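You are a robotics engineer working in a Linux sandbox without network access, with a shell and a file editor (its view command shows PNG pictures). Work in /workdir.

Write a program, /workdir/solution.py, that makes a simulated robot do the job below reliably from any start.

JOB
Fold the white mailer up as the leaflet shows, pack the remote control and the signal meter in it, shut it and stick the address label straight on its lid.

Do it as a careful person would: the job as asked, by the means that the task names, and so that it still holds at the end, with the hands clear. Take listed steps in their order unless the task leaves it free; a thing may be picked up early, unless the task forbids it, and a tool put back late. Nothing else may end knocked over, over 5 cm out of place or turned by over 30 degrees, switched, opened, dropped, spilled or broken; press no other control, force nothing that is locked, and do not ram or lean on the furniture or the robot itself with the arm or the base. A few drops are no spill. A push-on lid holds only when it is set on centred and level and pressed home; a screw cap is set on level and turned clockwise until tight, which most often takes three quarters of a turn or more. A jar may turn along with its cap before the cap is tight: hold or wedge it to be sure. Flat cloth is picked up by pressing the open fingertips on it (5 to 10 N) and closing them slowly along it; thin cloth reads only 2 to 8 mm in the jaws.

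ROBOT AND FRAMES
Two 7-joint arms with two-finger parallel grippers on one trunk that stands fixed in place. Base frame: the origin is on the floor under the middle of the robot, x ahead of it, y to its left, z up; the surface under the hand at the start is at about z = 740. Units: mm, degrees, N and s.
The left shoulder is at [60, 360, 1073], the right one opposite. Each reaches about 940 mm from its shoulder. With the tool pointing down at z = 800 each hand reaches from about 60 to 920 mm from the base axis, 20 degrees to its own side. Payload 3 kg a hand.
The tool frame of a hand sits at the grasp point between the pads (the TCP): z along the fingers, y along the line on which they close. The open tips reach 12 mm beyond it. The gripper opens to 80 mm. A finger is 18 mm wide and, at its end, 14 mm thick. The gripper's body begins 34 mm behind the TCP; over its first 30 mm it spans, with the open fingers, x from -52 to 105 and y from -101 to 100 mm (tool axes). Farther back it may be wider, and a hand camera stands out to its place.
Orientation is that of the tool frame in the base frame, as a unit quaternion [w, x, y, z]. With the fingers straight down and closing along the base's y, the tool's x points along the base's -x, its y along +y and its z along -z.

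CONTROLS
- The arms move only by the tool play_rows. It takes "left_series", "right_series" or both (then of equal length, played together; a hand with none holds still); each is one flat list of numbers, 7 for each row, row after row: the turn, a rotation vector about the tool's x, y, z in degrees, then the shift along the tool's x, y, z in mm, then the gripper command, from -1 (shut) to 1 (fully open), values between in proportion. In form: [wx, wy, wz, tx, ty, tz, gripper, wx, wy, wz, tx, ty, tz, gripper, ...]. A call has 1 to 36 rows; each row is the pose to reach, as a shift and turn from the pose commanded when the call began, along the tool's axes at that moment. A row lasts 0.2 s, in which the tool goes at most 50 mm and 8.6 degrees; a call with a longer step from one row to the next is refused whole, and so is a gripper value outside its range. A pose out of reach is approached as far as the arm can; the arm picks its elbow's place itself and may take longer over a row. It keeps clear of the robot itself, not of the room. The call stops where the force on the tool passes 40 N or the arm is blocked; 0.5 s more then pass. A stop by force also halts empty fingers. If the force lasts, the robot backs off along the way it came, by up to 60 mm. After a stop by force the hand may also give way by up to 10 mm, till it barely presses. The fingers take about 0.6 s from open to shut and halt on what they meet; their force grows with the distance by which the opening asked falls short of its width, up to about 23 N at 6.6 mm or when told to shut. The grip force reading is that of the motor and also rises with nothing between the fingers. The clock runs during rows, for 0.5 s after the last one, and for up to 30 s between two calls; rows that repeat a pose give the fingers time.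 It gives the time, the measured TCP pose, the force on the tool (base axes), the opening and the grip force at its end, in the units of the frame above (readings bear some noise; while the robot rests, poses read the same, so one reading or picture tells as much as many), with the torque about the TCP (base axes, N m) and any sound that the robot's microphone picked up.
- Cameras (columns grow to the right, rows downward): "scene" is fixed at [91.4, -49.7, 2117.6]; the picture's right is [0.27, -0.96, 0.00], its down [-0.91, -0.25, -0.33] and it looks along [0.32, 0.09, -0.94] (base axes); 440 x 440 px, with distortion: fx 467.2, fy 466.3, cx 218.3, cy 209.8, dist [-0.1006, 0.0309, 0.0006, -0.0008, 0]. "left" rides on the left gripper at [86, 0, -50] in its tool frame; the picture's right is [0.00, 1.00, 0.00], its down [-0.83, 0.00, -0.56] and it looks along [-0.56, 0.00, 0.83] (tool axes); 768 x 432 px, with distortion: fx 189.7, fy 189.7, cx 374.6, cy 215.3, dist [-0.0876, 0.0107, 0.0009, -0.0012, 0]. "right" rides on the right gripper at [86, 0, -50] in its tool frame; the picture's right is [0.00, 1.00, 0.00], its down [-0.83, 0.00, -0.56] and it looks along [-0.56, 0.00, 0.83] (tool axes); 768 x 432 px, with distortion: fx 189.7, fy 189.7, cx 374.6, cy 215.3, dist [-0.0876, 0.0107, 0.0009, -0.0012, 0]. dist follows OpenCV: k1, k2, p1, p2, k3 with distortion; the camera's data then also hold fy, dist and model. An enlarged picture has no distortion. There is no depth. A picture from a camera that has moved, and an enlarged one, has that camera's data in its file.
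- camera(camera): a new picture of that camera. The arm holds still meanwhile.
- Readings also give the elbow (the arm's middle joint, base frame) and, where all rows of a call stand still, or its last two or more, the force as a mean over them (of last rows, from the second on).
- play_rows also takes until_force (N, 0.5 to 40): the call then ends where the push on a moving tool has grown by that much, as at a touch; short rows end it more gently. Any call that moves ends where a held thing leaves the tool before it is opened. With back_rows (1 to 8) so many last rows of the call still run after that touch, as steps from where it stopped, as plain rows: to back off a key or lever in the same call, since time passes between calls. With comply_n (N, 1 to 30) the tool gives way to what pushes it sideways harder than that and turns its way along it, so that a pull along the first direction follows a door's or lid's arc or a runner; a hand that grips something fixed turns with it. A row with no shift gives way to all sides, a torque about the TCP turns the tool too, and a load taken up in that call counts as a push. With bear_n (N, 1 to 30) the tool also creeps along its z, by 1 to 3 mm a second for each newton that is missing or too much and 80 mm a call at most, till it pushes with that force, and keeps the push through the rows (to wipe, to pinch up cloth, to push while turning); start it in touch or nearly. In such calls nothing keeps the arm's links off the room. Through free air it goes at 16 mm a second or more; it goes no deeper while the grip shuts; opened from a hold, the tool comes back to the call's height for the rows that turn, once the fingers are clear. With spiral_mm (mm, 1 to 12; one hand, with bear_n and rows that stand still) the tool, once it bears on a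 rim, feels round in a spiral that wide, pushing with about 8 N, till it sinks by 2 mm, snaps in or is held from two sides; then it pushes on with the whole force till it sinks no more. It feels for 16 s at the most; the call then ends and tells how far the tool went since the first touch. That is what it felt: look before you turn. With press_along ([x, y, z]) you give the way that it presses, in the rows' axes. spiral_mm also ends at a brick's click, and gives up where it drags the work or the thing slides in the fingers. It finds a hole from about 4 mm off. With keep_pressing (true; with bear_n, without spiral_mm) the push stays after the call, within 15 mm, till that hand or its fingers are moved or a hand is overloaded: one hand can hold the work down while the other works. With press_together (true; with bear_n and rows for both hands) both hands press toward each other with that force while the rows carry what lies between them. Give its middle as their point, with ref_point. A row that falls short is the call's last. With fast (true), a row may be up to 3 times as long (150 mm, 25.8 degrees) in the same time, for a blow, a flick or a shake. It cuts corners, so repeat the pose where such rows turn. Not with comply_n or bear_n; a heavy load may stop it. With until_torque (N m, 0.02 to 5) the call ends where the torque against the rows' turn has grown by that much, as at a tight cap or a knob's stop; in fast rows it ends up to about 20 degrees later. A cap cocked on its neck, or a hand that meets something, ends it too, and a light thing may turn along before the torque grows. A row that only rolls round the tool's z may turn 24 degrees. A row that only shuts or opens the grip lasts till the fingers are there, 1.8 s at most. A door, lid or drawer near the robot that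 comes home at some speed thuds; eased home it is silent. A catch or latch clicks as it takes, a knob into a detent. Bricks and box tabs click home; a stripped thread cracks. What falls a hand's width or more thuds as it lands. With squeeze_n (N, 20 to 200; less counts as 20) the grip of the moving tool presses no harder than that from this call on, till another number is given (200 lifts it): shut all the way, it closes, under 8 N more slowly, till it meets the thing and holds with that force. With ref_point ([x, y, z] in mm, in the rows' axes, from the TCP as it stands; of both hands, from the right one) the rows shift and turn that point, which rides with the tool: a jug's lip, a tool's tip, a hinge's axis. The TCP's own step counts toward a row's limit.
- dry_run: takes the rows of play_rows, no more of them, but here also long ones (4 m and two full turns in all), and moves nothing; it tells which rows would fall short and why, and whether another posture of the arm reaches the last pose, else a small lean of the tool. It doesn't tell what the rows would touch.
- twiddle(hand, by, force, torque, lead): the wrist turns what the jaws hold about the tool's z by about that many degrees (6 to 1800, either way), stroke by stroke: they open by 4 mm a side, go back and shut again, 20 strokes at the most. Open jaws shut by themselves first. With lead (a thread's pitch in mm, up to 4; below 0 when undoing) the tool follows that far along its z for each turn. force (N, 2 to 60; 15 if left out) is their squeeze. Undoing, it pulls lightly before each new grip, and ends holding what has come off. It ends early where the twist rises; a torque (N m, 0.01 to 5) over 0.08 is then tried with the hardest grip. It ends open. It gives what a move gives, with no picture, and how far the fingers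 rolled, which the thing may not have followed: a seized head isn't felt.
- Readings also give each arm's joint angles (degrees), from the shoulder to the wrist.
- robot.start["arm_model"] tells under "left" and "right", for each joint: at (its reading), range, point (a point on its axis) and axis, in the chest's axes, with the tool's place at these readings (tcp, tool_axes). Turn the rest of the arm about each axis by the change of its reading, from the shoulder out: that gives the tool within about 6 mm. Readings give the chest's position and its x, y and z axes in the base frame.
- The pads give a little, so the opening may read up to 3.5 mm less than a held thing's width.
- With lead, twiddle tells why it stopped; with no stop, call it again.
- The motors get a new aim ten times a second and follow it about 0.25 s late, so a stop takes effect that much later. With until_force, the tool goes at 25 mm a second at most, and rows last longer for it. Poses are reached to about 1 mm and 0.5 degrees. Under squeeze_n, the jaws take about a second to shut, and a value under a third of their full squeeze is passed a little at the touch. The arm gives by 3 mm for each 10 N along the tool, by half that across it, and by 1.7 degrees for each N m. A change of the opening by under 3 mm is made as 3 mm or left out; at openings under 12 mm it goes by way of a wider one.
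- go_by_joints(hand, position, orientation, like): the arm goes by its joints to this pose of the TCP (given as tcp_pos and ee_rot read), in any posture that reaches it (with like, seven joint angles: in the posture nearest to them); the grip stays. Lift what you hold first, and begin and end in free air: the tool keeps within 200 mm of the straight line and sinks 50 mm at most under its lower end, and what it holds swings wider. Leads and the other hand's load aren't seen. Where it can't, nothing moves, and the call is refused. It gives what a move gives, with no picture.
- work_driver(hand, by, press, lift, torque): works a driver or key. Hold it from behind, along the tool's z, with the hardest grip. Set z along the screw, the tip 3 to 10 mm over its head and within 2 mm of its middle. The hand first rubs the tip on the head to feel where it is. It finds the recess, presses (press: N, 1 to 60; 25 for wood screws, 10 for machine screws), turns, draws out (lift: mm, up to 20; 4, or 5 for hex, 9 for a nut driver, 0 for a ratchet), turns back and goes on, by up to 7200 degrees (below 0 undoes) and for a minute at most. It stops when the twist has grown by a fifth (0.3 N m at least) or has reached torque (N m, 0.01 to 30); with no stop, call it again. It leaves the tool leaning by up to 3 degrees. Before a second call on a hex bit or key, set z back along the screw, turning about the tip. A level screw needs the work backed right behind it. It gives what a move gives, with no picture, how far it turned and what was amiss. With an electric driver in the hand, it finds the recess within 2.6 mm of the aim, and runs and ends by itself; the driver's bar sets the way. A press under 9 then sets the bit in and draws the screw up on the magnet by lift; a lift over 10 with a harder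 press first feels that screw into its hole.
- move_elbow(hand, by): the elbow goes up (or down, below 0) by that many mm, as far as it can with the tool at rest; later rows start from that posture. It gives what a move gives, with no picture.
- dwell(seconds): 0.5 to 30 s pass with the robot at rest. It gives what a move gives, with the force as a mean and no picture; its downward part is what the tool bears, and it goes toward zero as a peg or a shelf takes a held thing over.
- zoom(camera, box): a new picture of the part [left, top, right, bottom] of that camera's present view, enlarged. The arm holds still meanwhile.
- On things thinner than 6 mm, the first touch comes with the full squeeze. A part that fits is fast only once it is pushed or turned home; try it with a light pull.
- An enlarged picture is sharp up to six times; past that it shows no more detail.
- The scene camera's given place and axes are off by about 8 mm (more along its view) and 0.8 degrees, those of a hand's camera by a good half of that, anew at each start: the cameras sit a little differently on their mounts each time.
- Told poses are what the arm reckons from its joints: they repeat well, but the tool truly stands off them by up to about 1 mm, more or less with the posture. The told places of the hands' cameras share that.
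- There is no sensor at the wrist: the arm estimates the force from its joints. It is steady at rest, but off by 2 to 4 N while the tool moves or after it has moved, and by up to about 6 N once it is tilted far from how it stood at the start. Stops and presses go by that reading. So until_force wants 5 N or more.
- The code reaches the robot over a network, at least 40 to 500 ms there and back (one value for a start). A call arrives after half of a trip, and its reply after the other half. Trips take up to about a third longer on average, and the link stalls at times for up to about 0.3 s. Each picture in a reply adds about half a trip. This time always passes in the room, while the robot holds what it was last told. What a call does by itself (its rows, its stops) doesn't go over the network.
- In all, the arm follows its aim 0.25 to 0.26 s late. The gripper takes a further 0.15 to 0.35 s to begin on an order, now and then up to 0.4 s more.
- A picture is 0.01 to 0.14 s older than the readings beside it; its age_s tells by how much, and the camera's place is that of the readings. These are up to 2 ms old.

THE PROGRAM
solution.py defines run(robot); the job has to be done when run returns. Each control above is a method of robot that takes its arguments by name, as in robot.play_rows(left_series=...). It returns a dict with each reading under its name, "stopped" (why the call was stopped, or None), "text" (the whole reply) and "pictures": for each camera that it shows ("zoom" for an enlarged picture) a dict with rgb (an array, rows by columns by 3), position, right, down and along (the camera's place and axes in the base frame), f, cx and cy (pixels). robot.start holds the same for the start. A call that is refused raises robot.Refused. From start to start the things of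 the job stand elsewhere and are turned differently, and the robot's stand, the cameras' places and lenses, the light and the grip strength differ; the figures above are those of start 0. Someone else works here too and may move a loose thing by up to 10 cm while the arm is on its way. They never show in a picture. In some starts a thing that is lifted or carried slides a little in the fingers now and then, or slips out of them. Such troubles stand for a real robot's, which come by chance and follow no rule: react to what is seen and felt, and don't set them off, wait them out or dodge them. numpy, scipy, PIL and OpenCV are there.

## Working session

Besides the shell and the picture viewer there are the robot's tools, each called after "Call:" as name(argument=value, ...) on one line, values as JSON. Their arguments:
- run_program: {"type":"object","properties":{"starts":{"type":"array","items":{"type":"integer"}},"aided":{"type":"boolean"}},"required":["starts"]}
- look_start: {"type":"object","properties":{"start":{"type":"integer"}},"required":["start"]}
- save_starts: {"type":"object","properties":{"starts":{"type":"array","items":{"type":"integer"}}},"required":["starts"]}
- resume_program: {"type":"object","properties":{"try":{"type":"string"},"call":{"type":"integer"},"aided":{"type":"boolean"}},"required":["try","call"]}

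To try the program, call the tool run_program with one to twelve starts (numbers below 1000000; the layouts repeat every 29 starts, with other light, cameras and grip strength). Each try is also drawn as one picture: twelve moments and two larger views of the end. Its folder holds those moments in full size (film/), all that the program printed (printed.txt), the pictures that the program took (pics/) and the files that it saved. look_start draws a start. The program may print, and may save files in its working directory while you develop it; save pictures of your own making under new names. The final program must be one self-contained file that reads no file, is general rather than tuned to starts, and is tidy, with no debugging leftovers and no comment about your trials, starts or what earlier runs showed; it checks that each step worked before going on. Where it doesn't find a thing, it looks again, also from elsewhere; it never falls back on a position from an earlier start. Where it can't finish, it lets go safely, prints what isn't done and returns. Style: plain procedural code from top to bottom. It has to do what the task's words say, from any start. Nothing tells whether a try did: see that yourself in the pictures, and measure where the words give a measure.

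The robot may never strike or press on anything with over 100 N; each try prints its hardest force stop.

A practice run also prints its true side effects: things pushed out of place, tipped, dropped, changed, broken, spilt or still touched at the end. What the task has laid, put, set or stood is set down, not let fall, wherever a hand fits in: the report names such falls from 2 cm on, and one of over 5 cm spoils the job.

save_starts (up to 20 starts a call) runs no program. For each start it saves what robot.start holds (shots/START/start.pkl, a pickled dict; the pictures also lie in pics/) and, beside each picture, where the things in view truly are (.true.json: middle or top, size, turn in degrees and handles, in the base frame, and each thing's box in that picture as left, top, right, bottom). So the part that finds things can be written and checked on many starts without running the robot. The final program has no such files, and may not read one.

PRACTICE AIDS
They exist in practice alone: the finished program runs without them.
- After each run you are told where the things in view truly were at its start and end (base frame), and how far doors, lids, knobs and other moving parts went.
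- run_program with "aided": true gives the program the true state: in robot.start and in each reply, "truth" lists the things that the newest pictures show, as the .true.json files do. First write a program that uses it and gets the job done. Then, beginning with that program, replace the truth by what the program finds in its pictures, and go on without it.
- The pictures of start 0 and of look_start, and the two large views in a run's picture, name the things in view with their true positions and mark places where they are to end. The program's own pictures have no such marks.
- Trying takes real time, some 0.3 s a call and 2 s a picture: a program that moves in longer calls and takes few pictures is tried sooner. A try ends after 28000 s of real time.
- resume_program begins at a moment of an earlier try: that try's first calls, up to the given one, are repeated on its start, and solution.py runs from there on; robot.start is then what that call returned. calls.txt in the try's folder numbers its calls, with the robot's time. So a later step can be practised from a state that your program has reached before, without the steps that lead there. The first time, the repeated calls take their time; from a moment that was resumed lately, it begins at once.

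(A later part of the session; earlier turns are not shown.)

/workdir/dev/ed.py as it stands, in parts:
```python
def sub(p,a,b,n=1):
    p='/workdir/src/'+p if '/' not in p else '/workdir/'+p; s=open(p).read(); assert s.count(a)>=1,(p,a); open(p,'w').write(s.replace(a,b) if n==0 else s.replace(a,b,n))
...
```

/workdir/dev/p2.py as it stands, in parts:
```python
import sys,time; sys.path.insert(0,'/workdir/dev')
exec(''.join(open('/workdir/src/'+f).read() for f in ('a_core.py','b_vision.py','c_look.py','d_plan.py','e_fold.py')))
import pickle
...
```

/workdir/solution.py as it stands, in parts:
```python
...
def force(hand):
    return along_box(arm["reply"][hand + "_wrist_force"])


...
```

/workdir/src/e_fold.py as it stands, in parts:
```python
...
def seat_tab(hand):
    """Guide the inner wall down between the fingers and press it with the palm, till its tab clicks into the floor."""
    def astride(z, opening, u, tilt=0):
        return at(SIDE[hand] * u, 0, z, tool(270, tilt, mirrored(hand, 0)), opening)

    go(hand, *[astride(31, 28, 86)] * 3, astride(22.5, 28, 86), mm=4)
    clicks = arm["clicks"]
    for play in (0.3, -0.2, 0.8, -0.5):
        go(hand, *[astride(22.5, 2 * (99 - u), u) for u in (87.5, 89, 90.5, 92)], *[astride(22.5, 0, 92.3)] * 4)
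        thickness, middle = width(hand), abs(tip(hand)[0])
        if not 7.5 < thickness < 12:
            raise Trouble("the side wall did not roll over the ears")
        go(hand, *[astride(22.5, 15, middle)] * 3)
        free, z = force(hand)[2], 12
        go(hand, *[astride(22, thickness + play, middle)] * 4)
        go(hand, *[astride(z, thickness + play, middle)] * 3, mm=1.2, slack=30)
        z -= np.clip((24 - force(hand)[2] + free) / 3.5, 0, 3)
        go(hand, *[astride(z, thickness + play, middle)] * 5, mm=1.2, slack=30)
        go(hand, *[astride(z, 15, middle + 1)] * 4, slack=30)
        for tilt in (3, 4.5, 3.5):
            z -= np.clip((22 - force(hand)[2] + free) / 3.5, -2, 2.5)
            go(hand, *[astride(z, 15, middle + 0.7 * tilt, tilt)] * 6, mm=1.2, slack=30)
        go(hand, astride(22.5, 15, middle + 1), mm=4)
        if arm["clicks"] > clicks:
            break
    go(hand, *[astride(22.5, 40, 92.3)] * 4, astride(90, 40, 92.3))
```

```bash
cd /workdir && cat src/a_core.py src/h_run.py
```

```text
"""Fold the white mailer, pack the remote control and the signal meter, shut it and stick the label on.

Lengths are in mm and angles in degrees. The mailer's own frame has its origin on the table under the middle
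of the floor panel: u runs to the right, v toward the lid and z up. Azimuths count from u toward v.
"""
import cv2
import numpy as np
from scipy.spatial.transform import Rotation

HANDS = ("left", "right")
SIDE = {"left": -1, "right": 1}
OTHER = {"left": "right", "right": "left"}
TABLE = 740.0
DOWN = np.diag([-1.0, 1.0, -1.0])
TIP = (0, 0, 12)
CAMERA = (86, 0, -50)
SHOULDER = {"left": np.array([60, 360, 1073.0]), "right": np.array([60, -360, 1073.0])}
ELBOW_OUT = (-105, 28, 100, 15, 0, -30, 0)  # changes to the joint angles of an arm's natural posture
ELBOW_IN = (55, 28, -42, 0, -15, -30, 25)
SQUARE = (0, 0, -90)  # a frame in which u is the robot's right and v is straight ahead
ITEMS = ("remote", "meter")

arm = {}    # the robot, its last reply, and the pose and opening asked of each hand
world = {}  # what has been measured: places, hinge angles, camera mounts, colours


class Trouble(Exception):
    """A step did not go as planned."""


# ---------------------------------------------------------------- geometry

def turn(axis, degrees):
    return cv2.Rodrigues(np.radians(degrees) * np.array(axis, float))[0]


def spin(degrees):
    return turn((0, 0, 1), degrees)


def unit(degrees):
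    return np.array([np.cos(np.radians(degrees)), np.sin(np.radians(degrees))])


def wrap(degrees, period=360):
    return (degrees + period / 2) % period - period / 2


def rectangle(u0, u1, v0, v1):
    return np.array([(u0, v0), (u1, v0), (u1, v1), (u0, v1)], float)


def place(name):
    return np.array([world[name, "x"], world[name, "y"], world[name, "yaw"]])


def set_place(name, where):
    world[name, "x"], world[name, "y"], world[name, "yaw"] = map(float, where)


def laid(outline, where):
    """An outline carried from a thing's own frame to its place on the table."""
    return np.asarray(outline, float) @ spin(where[2])[:2, :2].T + where[:2]


def point(u, v, z, where=None):
    x, y, yaw = place("box") if where is None else where
    return np.array([x, y, TABLE]) + spin(yaw) @ (u, v, z)


def along_box(vector):
    return np.asarray(vector, float) @ spin(world["box", "yaw"])


def tool(camera, tilt=0, toward=0, where=None):
    """Fingers down with the camera at an azimuth, then the tips swung by tilt toward another azimuth."""
    yaw = world["box", "yaw"] if where is None else where[2]
    return spin(yaw) @ turn((*unit(toward - 90), 0), tilt) @ spin(camera - 180) @ DOWN


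def leaning(camera, lean):
    return tool(camera, lean, camera + 180)


def at(u, v, z, axes, opening=0, spot=TIP, where=None):
    """The pose that brings a spot of the tool to a point of the mailer's frame."""
    return point(u, v, z, where) - axes @ np.array(spot, float), axes, opening


def lowest_at(u, v, z, axes, opening=0, across=0):
    """The pose that brings the lowest line of the rounded fingertips to a point."""
    return at(u, v, z + 1.5, axes, opening, (7.5 * np.clip(-20 * axes[2, 0], -1, 1), across, 10.5))


def mirrored(hand, azimuth):
    return azimuth if hand == "right" else 180 - azimuth


# ---------------------------------------------------------------- motion

def measured(hand):
    w, x, y, z = arm["reply"][hand + "_ee_rot"]
    return np.array(arm["reply"][hand + "_tcp_pos"], float), Rotation.from_quat([x, y, z, w]).as_matrix()


def tip(hand):
    position, axes = measured(hand)
    return along_box(position + axes @ TIP - point(0, 0, 0))


def force(hand):
    return along_box(arm["reply"][hand + "_wrist_force"])


def width(hand):
    return arm["reply"][hand + "_width"]


def off_shoulder(hand, position, axes):
    """A position moved away from the shoulder, where the elbow cannot bend far enough for an upright hand."""
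    wrist = position - 210 * axes[:, 2] - SHOULDER[hand]
    distance = np.linalg.norm(wrist[:2])
    short = 88 + np.sqrt(max(0, 210 ** 2 - wrist[2] ** 2)) - distance
    return position + np.append(wrist[:2] / distance, 0) * max(0, short) * (axes[2, 2] < -0.9)


def rows_along(hand, way, mm, degrees):
    position, axes, _ = arm[hand]
    rows = []
    for goal, goal_axes, opening in way:
        swing = Rotation.from_matrix(axes.T @ goal_axes).as_rotvec(degrees=True)
        count = int(max(1, np.ceil(np.linalg.norm(goal - position) / mm), np.ceil(np.linalg.norm(swing) / degrees)))
        for part in np.arange(1, count + 1) / count:
            turned = axes @ turn(swing, part)
            rows.append((off_shoulder(hand, position + (goal - position) * part, turned), turned, opening))
        position, axes = goal, goal_axes
    return rows


def move(ways, mm=40, degrees=8, slack=12, **options):
    """Play one list of poses (position, axes, opening) for each hand, at most mm and degrees a row."""
    rows = {hand: rows_along(hand, way, mm, degrees) for hand, way in ways.items()}
    count, arm["busy"] = max(map(len, rows.values())), next(iter(ways))
    for first in range(0, count, 36):
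        batch = {hand: [mine[min(k, len(mine) - 1)] for k in range(first, min(first + 36, count))]
                 for hand, mine in rows.items()}
        series = {}
        for hand, mine in batch.items():
            start, start_axes, _ = arm[hand]
            series[hand + "_series"] = [float(number) for position, axes, opening in mine for number in (
                *Rotation.from_matrix(start_axes.T @ axes).as_rotvec(degrees=True),
                *((position - start) @ start_axes), np.clip(opening / 40 - 1, -1, 1))]
        reply = arm["reply"] = arm["robot"].play_rows(**series, **options)
        arm["clicks"] += "click" in str(reply.get("heard"))
        stop = reply["stopped"]
        for hand, mine in batch.items():
            astray = stop or "bear_n" in options or f"{hand} hand out of reach" in reply["text"]
            arm[hand] = (*measured(hand), mine[-1][2]) if astray else mine[-1]
        if stop and ("left the tool" in stop or "until_force" in options):
            return False
        if stop:
            raise Trouble("a move was stopped: " + stop)
        for hand in batch:
            if np.linalg.norm(measured(hand)[0] - arm[hand][0]) > slack:
                raise Trouble(f"the {hand} hand fell short of its aim")
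    return True


def go(hand, *way, **options):
    return move({hand: way}, **options)


def persist(hand, *way, **options):
    """Follow a short way, and finish it slowly where a jolt of the card stops the move."""
    try:
        go(hand, *way, **options)
    except Trouble:
        go(hand, *way[-1:] * 3, mm=1.5)


def shifted(hand, by=(0, 0, 0), opening=None):
    position, axes, asked = arm[hand]
    return position + by, axes, asked if opening is None else opening


def jaws(hand, opening, rows=4, **options):
    go(hand, *[shifted(hand, opening=opening)] * rows, **options)
    return width(hand)


def wait(seconds):
    arm["reply"] = arm["robot"].dwell(seconds=seconds)


def edge_on(ways, newtons):
    """Go slowly from pose to pose till the push on the hands has grown by some newtons. Tells at which pose."""
    free = {hand: force(hand) for hand in ways}
    for step, poses in enumerate(zip(*ways.values())):
        move({hand: [pose] for hand, pose in zip(ways, poses)}, mm=2.5, slack=25)
        if np.mean([np.linalg.norm(force(hand) - free[hand]) for hand in ways]) > newtons:
            break
    return step


def feel_table(poses):
    """Set fingertips gently on the table, where their poses would just touch it. Tells how high each one met it."""
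    def raised(heights):
        return {hand: [(position + (0, 0, heights[hand]), *rest)] for hand, (position, *rest) in poses.items()}

    for z, mm in ((40, 30), (6, 11)):
        move(raised(dict.fromkeys(poses, z)), mm=mm)
    move(raised(dict.fromkeys(poses, -1)), mm=1.2, until_force=30)
    met = {hand: measured(hand)[0][2] - pose[0][2] for hand, pose in poses.items()}
    if max(met.values()) > 2.1:
        raise Trouble("a finger came down on something")
    move(raised({hand: z + 3 for hand, z in met.items()}))
    return met


def bear(hand, newtons, by=(0, 0, 0), rows=6):
    """Press straight down and keep the push while the other hand works."""
    down = [float(number) for number in -arm[hand][1][2]]
    go(hand, *[shifted(hand, by)] * rows, bear_n=newtons, keep_pressing=True, press_along=down)


def lift_off(hand, by=20):
    pose = shifted(hand, (0, 0, by))
    go(hand, pose, pose, mm=15, slack=99)
    arm[hand] = (*measured(hand), pose[2])


def natural_joints(hand, position, axes):
    bearing = SIDE[hand] * np.degrees(np.arctan2(*(position - SHOULDER[hand])[1::-1]))
    camera = wrap(SIDE[hand] * np.degrees(np.arctan2(axes[1, 0], axes[0, 0])) + 90) + 90
    return [bearing, -10, 0, 145, 0, 40, bearing - camera]


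def forward(hand, joints):
    """The pose of the tool, and a point on each joint's axis and its direction, at some joint angles."""
    start = arm["robot"].start
    model = start["arm_model"][hand]
    axes, origin = np.array(start["chest axes"]).T, np.array(start["chest position"], float)
    pivots, directions = [], []
    for pivot, direction, angle in zip(model["point"], model["axis"], joints - np.array(model["at"])):
        pivots.append(origin + axes @ pivot)
        directions.append(axes @ direction)
        axes = axes @ turn(direction, angle)
        origin = pivots[-1] - axes @ pivot
    return origin + axes @ model["tcp"], axes @ np.array(model["tool_axes"]).T, np.array(pivots), np.array(directions)


def by_joints(hand, position, axes, like=None):
    """Tells whether the robot found a way."""
    x, y, z, w = Rotation.from_matrix(axes).as_quat().tolist()
    posture = {} if like is None else {"like": [float(angle) for angle in like]}
    try:
        arm["reply"] = arm["robot"].go_by_joints(hand=hand, position=position.tolist(), orientation=[w, x, y, z], **posture)
    except arm["robot"].Refused:
        return False
    if arm["reply"]["stopped"]:
        arm[hand] = (*measured(hand), arm[hand][2])
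        raise Trouble("a move was stopped: " + arm["reply"]["stopped"])
    arm[hand] = (position, axes, arm[hand][2])
    return True


def travel(hand, pose, joints=None):
    """Go through free air into the given posture or one with the elbow up: at once, in stages or by way of another."""
    position, axes = off_shoulder(hand, *pose[:2]), pose[1]
    like = natural_joints(hand, position, axes) if joints is None else joints
    for _ in range(2):
        if by_joints(hand, position, axes, like):
            return
        for stage in np.linspace(arm["reply"][hand + "_joint angles"], like, 6)[1:-1]:
            spot, turned = forward(hand, stage)[:2]
            by_joints(hand, np.append(spot[:2], max(spot[2], TABLE + 280)), turned, stage)
        if by_joints(hand, position, axes, like):
            return
        if not by_joints(hand, position, axes):
            raise Trouble(f"the {hand} arm found no way")


# ---------------------------------------------------------------- the job

def recover(trouble):
    """Let go of whatever is held without dropping it, and take both hands up."""
    print("Trouble:", trouble)
    try:
        if arm["holding"]:
            hand, where, camera = arm["holding"]
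            go(hand, shifted(hand, (0, 0, TABLE + 150 - arm[hand][0][2])), item_grip(where, camera, 135), mm=20)
            set_down(hand, where, camera)
        for hand in (arm["busy"], OTHER[arm["busy"]]):
            if arm[hand][0][2] < TABLE + 195:
                if width(hand) > arm[hand][2] + 2:
                    jaws(hand, width(hand) + (24 if width(hand) < 30 else 6), slack=99)
                lift_off(hand, TABLE + 200 - arm[hand][0][2])
    except (Trouble, arm["robot"].Refused) as more:
        print("Trouble:", more)
    arm["holding"] = None
    for hand in HANDS:
        arm[hand] = (*measured(hand), arm[hand][2])


def achieve(what, step, done, stage=None, **aims):
    """Do a step and look at the result, up to four times. The aims are the angles at which it should leave hinges."""
    for _ in range(4):
        if stage:
            make_ready(stage)
        try:
            step()
        except (Trouble, arm["robot"].Refused) as trouble:
            recover(trouble)
        look(aims)
        if done():
            return
    raise Trouble(what + " failed")


def fasten(*hinges):
    """Note hinges that are now held square."""
    world["fast"] = world["fast"] + hinges
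    world.update(dict.fromkeys(hinges, 90.0))


def fold_box():
    wings = dict.fromkeys(("left wing", "right wing"), 90)
    achieve("raising the front wall", raise_front_wall, lambda: world["front"] > 72, "front", front=88)
    achieve("creasing the tuck flap", crease_tuck, lambda: world["tuck"] > 45, "flaps", tuck=66)
    achieve("creasing the wings", crease_wings, lambda: min(map(world.get, wings)) > 70, "flaps", **wings)
    achieve("raising the back wall", raise_back_wall, lambda: world["back"] > 77, "ears", back=83, lid=-77, front=85)
    for hand in ("right", "left"):
        ears = dict.fromkeys((hand + " back ear", hand + " front ear"), 87)
        achieve("folding the ears in", lambda: fold_ears(hand), lambda: min(map(world.get, ears)) > 65, "ears", **ears)
    for hand in ("right", "left"):
        clicks = arm["clicks"]
        achieve("rolling a side wall", lambda: roll_side(hand),
                lambda: arm["clicks"] > clicks and world[hand + " outer"] > 82, hand,
                **dict.fromkeys(SIDE_PANELS[hand], 90))
        fasten("back", hand + " front ear", hand + " back ear", *SIDE_PANELS[hand])


def fill_box():
    for name in ITEMS:
        achieve("packing the " + name, lambda: pack(name), lambda: lies_inside(name))
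        world["packed"].append(name)


def shut_box():
    """The box is first turned with its front to the hand that is to bring the label."""
    front = world["front hand"] = choose_label_grip(HANDS, False)[0]
    make_ready("lid")
    achieve("swinging the lid up", lambda: swing_lid(front, OTHER[front]), lambda: world["lid"] > -10, lid=10)
    achieve("shutting the lid", lambda: tuck_in(front, OTHER[front]), lambda: world["lid"] > 84, lid=90, tuck=90)
    fasten("lid", "tuck", "left wing", "right wing")


def label_box():
    achieve("laying the label on the lid", lambda: lay_label(world["front hand"]), label_is_on)
    achieve("sticking the label on", lambda: press_label(world["front hand"]), label_is_on)


def run(robot):
    arm.update(robot=robot, reply=robot.start, clicks=0, holding=None, busy="right")
    arm.update({hand: (*measured(hand), 80) for hand in HANDS})
    world.update({(hand, k): 0.0 for hand in HANDS for k in range(6)}, **dict.fromkeys(PANELS, 0.0))
    world.update(packed=[], fast=("floor",))
    set_place("box", (0, 0, 0))
    parts = [("finding the things", survey), ("folding the mailer", fold_box), ("packing it", fill_box),
             ("shutting it", shut_box), ("labelling it", label_box)]
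    while parts:
        try:
            parts[0][1]()
        except (Trouble, robot.Refused) as trouble:
            recover(trouble)
            print("Not done:", ", ".join(name for name, _ in parts))
            return
        parts.pop(0)
    print("The mailer is folded, packed, shut and labelled.")
```

```bash
cd /workdir && cat src/f_pack.py; cat dev/ed.py; cat dev/st.py
```

```text
# ---------------------------------------------------------------- the remote control and the meter

def item_grip(where, camera, z, opening=0, roll=0):
    return at(0, 0, z, tool(camera, roll, 90, where), opening, where=where)


def hindrance(name, camera, things):
    """How deep a hand that takes an item would be in some other things."""
    return intrusion(heights(things), item_grip(place(name), camera, 6, SIZES[name][1] + 24))


def camera_side(hand, name):
    """The azimuth of the end of an item at which a hand's camera has more room, on the hand's own side if may be."""
    sides = (0, 180) if SIDE[hand] * unit(world[name, "yaw"])[1] < 0 else (180, 0)
    return min(sides, key=lambda camera: hindrance(name, camera, ("box", "label", "leaflet")))


def sight_item(name):
    """Bring the nearer hand over an item and see where that lies now. Gives the hand."""
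    hand = "left" if world[name, "y"] > world["box", "y"] else "right"
    bring_hands({hand: item_grip(place(name), camera_side(hand, name), 200, 80), OTHER[hand]: aside(OTHER[hand])})
    if relocate(hand, name) == np.inf:
        search_for(name)
    return hand


def pick_up(hand, name):
    """Take an item from the table by its long sides. Gives the side of it on which the camera is."""
    breadth = SIZES[name][1]
    for _ in range(4):
        camera = camera_side(hand, name)
        if hindrance(name, camera, ("box",)):
            raise Trouble(f"the {name} lies too near the mailer")
        if wrist_roll(hand, item_grip(place(name), camera, 75)) > 60:
            rise()
            travel(hand, item_grip(place(name), camera, 200, 80))
        go(hand, item_grip(place(name), camera, 75, 80), mm=25)
        moved = relocate(hand, name)
        if moved < 12:
            break
        if moved == np.inf:
            search_for(name)
    else:
        raise Trouble(f"the {name} does not lie still")
    camera = min((0, 180), key=lambda side: np.linalg.norm(tool(side, where=place(name)) - arm[hand][1]))
    go(hand, item_grip(place(name), camera, 32, breadth + 22), mm=12)
    if not go(hand, item_grip(place(name), camera, 6, breadth + 22), mm=5, until_force=9):
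        raise Trouble(f"a finger came down on something by the {name}")
    if abs(jaws(hand, 0, 6) - breadth) > 4:
        raise Trouble(f"the {name} was not between the fingers")
    arm["holding"] = (hand, place(name), camera)
    carry(hand, name, item_grip(place(name), camera, 40))
    return camera


def carry(hand, name, *way):
    go(hand, *way, mm=20, degrees=6)
    if abs(width(hand) - SIZES[name][1]) > 6:
        arm["holding"] = None
        raise Trouble(f"the {name} slipped out of the fingers")


def set_down(hand, where, camera):
    go(hand, item_grip(where, camera, 40), mm=20, degrees=6)
    go(hand, item_grip(where, camera, 5), mm=3, until_force=7)
    arm["holding"] = None
    jaws(hand, width(hand) + 16)
    go(hand, shifted(hand, (0, 0, 60)), mm=20)


def search_for(name):
    """Look over the whole table for a thing that is not where it was."""
    rise()
    for x in (420, 560):
        bring_hands({hand: watching(hand, x, 30 - SIDE[hand] * 280, 400) for hand in HANDS})
        if find([wide_view(hand) for hand in HANDS], name):
            return
    raise Trouble(f"the {name} was not found")


def park(name, taken):
    """Lay an item down on the nearest free part of the table."""
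    hand = sight_item(name)
    camera, start = pick_up(hand, name), place(name)
    things = ["label", "leaflet", *(other for other in loose_items() if other != name)]
    busy = taken | (heights(["box", *things]) > 0) | ~on_table(15) | (abs(GRID[..., 1]) < 310)
    room = cv2.distanceTransform(np.uint8(~busy), cv2.DIST_L2, 5) * CELL
    top, outline = heights(["box", *things]), rim(footprint(name), 10)[0][:, :2]
    options = []
    for middle in GRID[::4, ::4][room[::4, ::4] > 30]:
        for swing in (0, 45, -45, 90, -90):
            where = np.array([*middle, start[2] + swing])
            gap = under(room, laid(outline, where)).min()
            options.append((np.linalg.norm(middle - start[:2]) + abs(swing) / 2 + 12 * max(0, 40 - gap), *where))
    for _, *where in sorted(options):
        pose = item_grip(where, camera, 6, 80)
        if within_reach(hand, pose) and wrist_roll(hand, pose) < 130 and not intrusion(top, pose):
            carry(hand, name, item_grip(start, camera, 130), item_grip(where, camera, 130))
            set_down(hand, where, camera)
            set_place(name, where)
            return
    raise Trouble(f"there is no free place for the {name}")


def draw_away(name):
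    """Drag the box from an item that lies too near it for a hand."""
    start = place("box")
    places = start + [(x, y, 0) for x in range(-100, 101, 20) for y in range(-160, 161, 20)]
    spots = spread_over(filled([(rectangle(-96, 96, -55, 180), 0)]), places)
    gaps = np.linalg.norm(spots - place(name)[:2], axis=-1).min(axis=1)
    cost = np.linalg.norm(places - start, axis=1) + 5 * np.maximum(0, 120 - gaps) + crowding("packing", places, 12)
    drag(between(start, places[np.argmin(cost)]))
    look({})


def pack(name):
    """Lower an item lengthwise into the box, till it or the palm is just short of touching."""
    hand = sight_item(name)
    if hindrance(name, camera_side(hand, name), ("box",)):
        draw_away(name)
        hand = sight_item(name)
    camera, where = pick_up(hand, name), place("box")
    inside, beside = mirrored(hand, 0), (*laid((SIDE[hand] * 190, 0), where), where[2])
    z = 31 if world["packed"] else 19.5
    carry(hand, name, item_grip(place(name), camera, 135))
    if wrist_roll(hand, item_grip(beside, inside, 135)) > 120:
        travel(hand, item_grip(beside, inside, 150))
    carry(hand, name, item_grip(beside, inside, 120))
    carry(hand, name, item_grip(where, inside, 120, roll=4), item_grip(where, inside, 80, roll=4))
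    go(hand, item_grip(where, inside, z, roll=4), mm=3.5, until_force=8)
    if tip(hand)[2] > z + 14:
        raise Trouble(f"the {name} caught on the rim")
    arm["holding"] = None
    jaws(hand, SIZES[name][1] + 7)
    go(hand, shifted(hand, (0, 0, 110)), mm=15)


def lies_inside(name):
    """Whether the remote's black or the meter's yellow shows over the floor of the box."""
    red, green, blue = np.hstack([tones_over(hand, (-64, 64), (-30, 40), 19) for hand in HANDS])
    return np.mean(red < 0.5 if name == "remote" else green > 1.1 * blue) > 0.03


# ---------------------------------------------------------------- the lid

def on_lid(swing, radius, tuck=0, further=0, above=1.5):
    """(v, z) by the outside of the lid, or further on by the tuck flap. The swing is 0 laid back and 180 shut."""
    return (52.5, 60.5) + radius * unit(swing) + further * unit(swing + tuck) + above * unit(swing + tuck - 90)


def fence(azimuth, distance, z=36):
    """Open fingers that lean in on the front or the back wall."""
    return at(*(distance + 3) * unit(azimuth), z, leaning(azimuth, 45), 80, (-6, 0, 9))


def swing_lid(front, back):
    """Take the lid far over from behind, so that it stays about upright, while the other hand steadies the box."""
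    pusher, holder = leaning(90, 55), leaning(270, 28)

    def behind(swing, gap=0):
        clear = 3 + gap + 14 * max(0, unit(35 - swing)[1])
        return at(0, *on_lid(swing, 86, above=1.5 + clear), pusher, 50, (np.interp(swing, (115, 135), (-6, 6)), 0, 9))

    start = np.clip(world["back"] + world["lid"], 0, 90)
    first = behind(start, 5)
    away = first[0] - 45 * pusher[:, 2] + (0, 0, -15)
    bring_hands({back: (away + (0, 0, 170), *first[1:]), front: at(0, -100, 220, holder, 60)})
    move({back: [(away, *first[1:])], front: [at(0, -100, 120, holder, 60), at(0, -51.5, 80, holder, 60)]}, mm=20)
    go(front, at(0, -51.5, 59, holder, 60), mm=2.5)
    bear(front, 18)
    if tip(front)[2] < 53:
        raise Trouble("the fingers missed the front wall")
    go(back, first, *[behind(swing) for swing in np.linspace(start, 100, 26)], mm=10)
    wait(3)
    lift_off(front, 10)
    go(front, at(0, -85, 68, holder, 80), fence(270, 75), mm=15)
    go(front, fence(270, 53.3), mm=6)
    go(back, *[behind(swing) for swing in np.linspace(100, 127, 8)], mm=10)
    wait(2)
    go(front, fence(270, 120, 45), mm=15)
    go(back, *[behind(swing) for swing in np.linspace(127, 150, 7)], mm=10)
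    wait(4)
    go(back, *[behind(swing) for swing in np.linspace(150, 70, 14)], at(0, 140, 190, pusher, 50), mm=20)
    world["lid"] = 10.0


def tuck_in(front, back):
    """Astride lid and tuck flap, fold the flap in and press the lid home; the other hand backs the box."""
    camera = mirrored(front, 180)

    def pushing(swing, roll, opening, radius=80, up=0):
        axes = tool(camera, roll, 90)
        return at(0, *(on_lid(swing, radius) + (0, up)), axes, opening,
                  (0, np.sign(along_box(axes[:, 1])[1]) * opening / 2, 12))

    def squeezing(swing, tuck):
        lid, flap = on_lid(swing, 80), on_lid(swing, 99.6, tuck, 27)
        roll = np.degrees(np.arctan2(*(lid - flap)[::-1]))
        return at(0, *(lid + flap) / 2, tool(camera, roll, 90), np.linalg.norm(lid - flap))

    start = min(world["back"] + world["lid"] - 8, 136)
    bring_hands({back: fence(90, 170, 230), front: at(0, 0, 240, tool(camera), 80)})
    move({front: [pushing(start, -8, 80, 85, 70)], back: [fence(90, 170, 130)]})
    go(front, *[pushing(swing, np.interp(swing, (90, 144), (-8, 5)), 80, np.interp(swing, (90, 144), (85, 80)))
                for swing in np.linspace(start, 144, 16)], mm=9, degrees=5)
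    go(back, fence(90, 110, 45), fence(90, 70))
    go(back, fence(90, 53.3), mm=6)
    go(front, *[squeezing(144, tuck) for tuck in np.linspace(min(72, world["tuck"]), 114, 11)],
       *[squeezing(144, 114)] * 4, *[squeezing(swing, 114) for swing in np.linspace(144, 157, 8)], mm=6, degrees=5)
    roll = np.degrees(np.arcsin(along_box(arm[front][1][:, 2])[1]))
    go(front, *[pushing(swing, np.interp(swing, (157, 178), (roll, -3)), np.interp(swing, (157, 166), (28, 34)))
                for swing in np.linspace(157, 187, 30)], mm=6, degrees=5, slack=20)
    wait(2)
    go(front, pushing(170, -3, 34), at(0, -40, 200, tool(camera), 34), mm=10)
    go(back, fence(90, 70), fence(90, 170, 130))
def sub(p,a,b,n=1):
    p='/workdir/src/'+p if '/' not in p else '/workdir/'+p; s=open(p).read(); assert s.count(a)>=1,(p,a); open(p,'w').write(s.replace(a,b) if n==0 else s.replace(a,b,n))
def cut(p,a,b,new):
    p='/workdir/src/'+p if '/' not in p else '/workdir/'+p; s=open(p).read(); i=s.index(a); j=s.index(b,i) if b else len(s); open(p,'w').write(s[:i]+new+s[j:])
import re,glob,sys
for d in sorted(glob.glob('/workdir/runs/%s_start*'%sys.argv[1])):
    L=open(d+'/log.txt').read()
    for k in (7,8):
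        m=re.search(r'step %d .*?(step %d|END cpu)'%(k,k+1),L,re.S)
        if not m: continue
        out=[]
        for l in m.group(0).split('\n'):
            if 'seat_tab' in l and 'TROUBLE' not in l:
                n=[float(x) for x in re.findall(r'-?\d+\.\d*',l.split('|')[1])[:7]]
                if n[2]<20.5: out.append('%.1f/%.0f%s%s'%(n[2],n[5],'w%.1f'%n[6] if n[6]<12 else '','*' if 'click' in l else ''))
                elif n[6]<13: out.append('(%.1f)'%n[6])
            elif 'TROUBLE' in l: out.append('TROUBLE')
        t=re.findall(r' [lr]t=(\d+)(?= |$)',m.group(0),re.M)
        print(d.split('start')[1],k,' '.join(out)[:230])
```

```bash
cd /workdir && python dev/st.py 104; ls runs | awk -F_ '{print $1}' | sort -n | uniq -c | tail -8; python dev/st.py 103 | head -30
```

```text
18 7 (9.0) (9.4) 17.8/14w9.4 17.3/11 16.6/16* 16.1/19 15.6/21
18 8 (9.4) (10.5) 15.6/10w10.1* 15.6/12 15.4/15 15.5/21 15.5/22
24 7 (9.2) (9.9) 17.3/15w10.2 16.9/13 16.2/17* 15.7/22 15.6/24
24 8 (9.2) (9.9) 16.9/3w9.5 15.8/12* 15.6/17 15.4/23 15.4/26
27 7 (9.2) (9.2) 17.4/15w10.0 16.9/14* 15.9/18 15.9/19 15.6/22
27 8 (9.2) (10.4) 16.1/11w10.0* 16.0/10 15.7/16 15.7/22 15.7/22
59 7 (9.2) (9.2) 17.6/17w9.6 17.1/14 16.7/17* 15.9/21 15.6/22
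59 8 (9.2) (12.2) 15.7/13w9.6* 15.7/12 15.6/18 15.5/22 15.5/22
64 7 (9.2) (9.4) 17.7/16w9.9 17.1/16 16.7/16* 15.9/19 15.6/21
64 8 (9.2) 17.7/1w9.4* 16.1/10 15.7/16 15.5/21 15.5/22
7 7 (9.4) (10.1) 17.9/16w10.4 17.9/16 18.0/21 18.1/21 18.1/20 (9.4) (9.7) 17.6/13w10.1 17.2/13 16.5/18* 16.1/20 15.8/18
7 8 TROUBLE (9.4) (10.4) 17.8/19w10.4 17.7/19 17.7/21 17.9/21 17.8/24 (9.4) (10.1) 17.9/20w10.4 17.8/18 17.8/22 18.0/20 17.9/25 (9.4) (11.2) 17.7/19w11.2 17.6/20 17.7/23 17.8/22 17.8/20 (9.4) (10.4) 17.8/18w10.8 17.7/18 17.5/22 17.6/2
71 7 (8.9) (10.6) 19.3/15w10.3 19.2/14 18.6/19 18.3/23 18.3/22 (9.1) (9.1) 18.5/14w9.6 18.1/14 18.1/20 18.3/21 18.3/20 (9.1) (10.1) 18.4/14w10.8 18.2/14 18.3/21 18.1/22 18.0/26 (8.9) (9.1) 18.4/14w9.6 18.2/13 18.3/17 18.0/20 17.9/22 (8
73 7 (9.0) (9.2) 18.5/14w9.5 18.2/13 17.0/19* 16.5/17 16.2/17
73 8 (9.2) (10.3) 16.3/10w9.7* 15.6/10 15.4/16 15.3/19 15.3/22
78 7 (9.1) (9.1) 17.2/9w9.5 16.9/7* 15.8/11 15.3/17 15.4/22
78 8 (9.1) (9.5) 16.3/16w9.5* 16.0/13 15.9/19 15.7/25 15.7/25
86 7 (9.2) (9.4) 17.8/16w9.9 17.3/14 16.7/18* 16.0/23 15.9/23
86 8 (9.2) (9.4) 16.3/10w9.7* 15.9/7 15.7/13 15.6/22 15.6/17
      1 099
     10 100
      1 101
      8 102
      1 103
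     10 104
      1 105
      1 106
```

```bash
cd /workdir && python - <<'E'
exec(open('dev/ed.py').read())
sub('e_fold.py','for play in (0.3, -0.2, 0.8, -0.5):','for play in (0.1, -0.6, -1.2, 0.5):')
sub('e_fold.py','z -= np.clip((24 - force(hand)[2] + free) / 3.5, 0, 3)','z -= np.clip((27 - force(hand)[2] + free) / 2.8, 0, 4.5)')
E
python mk.py joints=1 && wc -l solution.py && df -h /workdir | tail -1 && du -sh runs
```

```text
2104 solution.py
/dev/vda        252G  8.8G   73G  11% /
7.3G	runs
```

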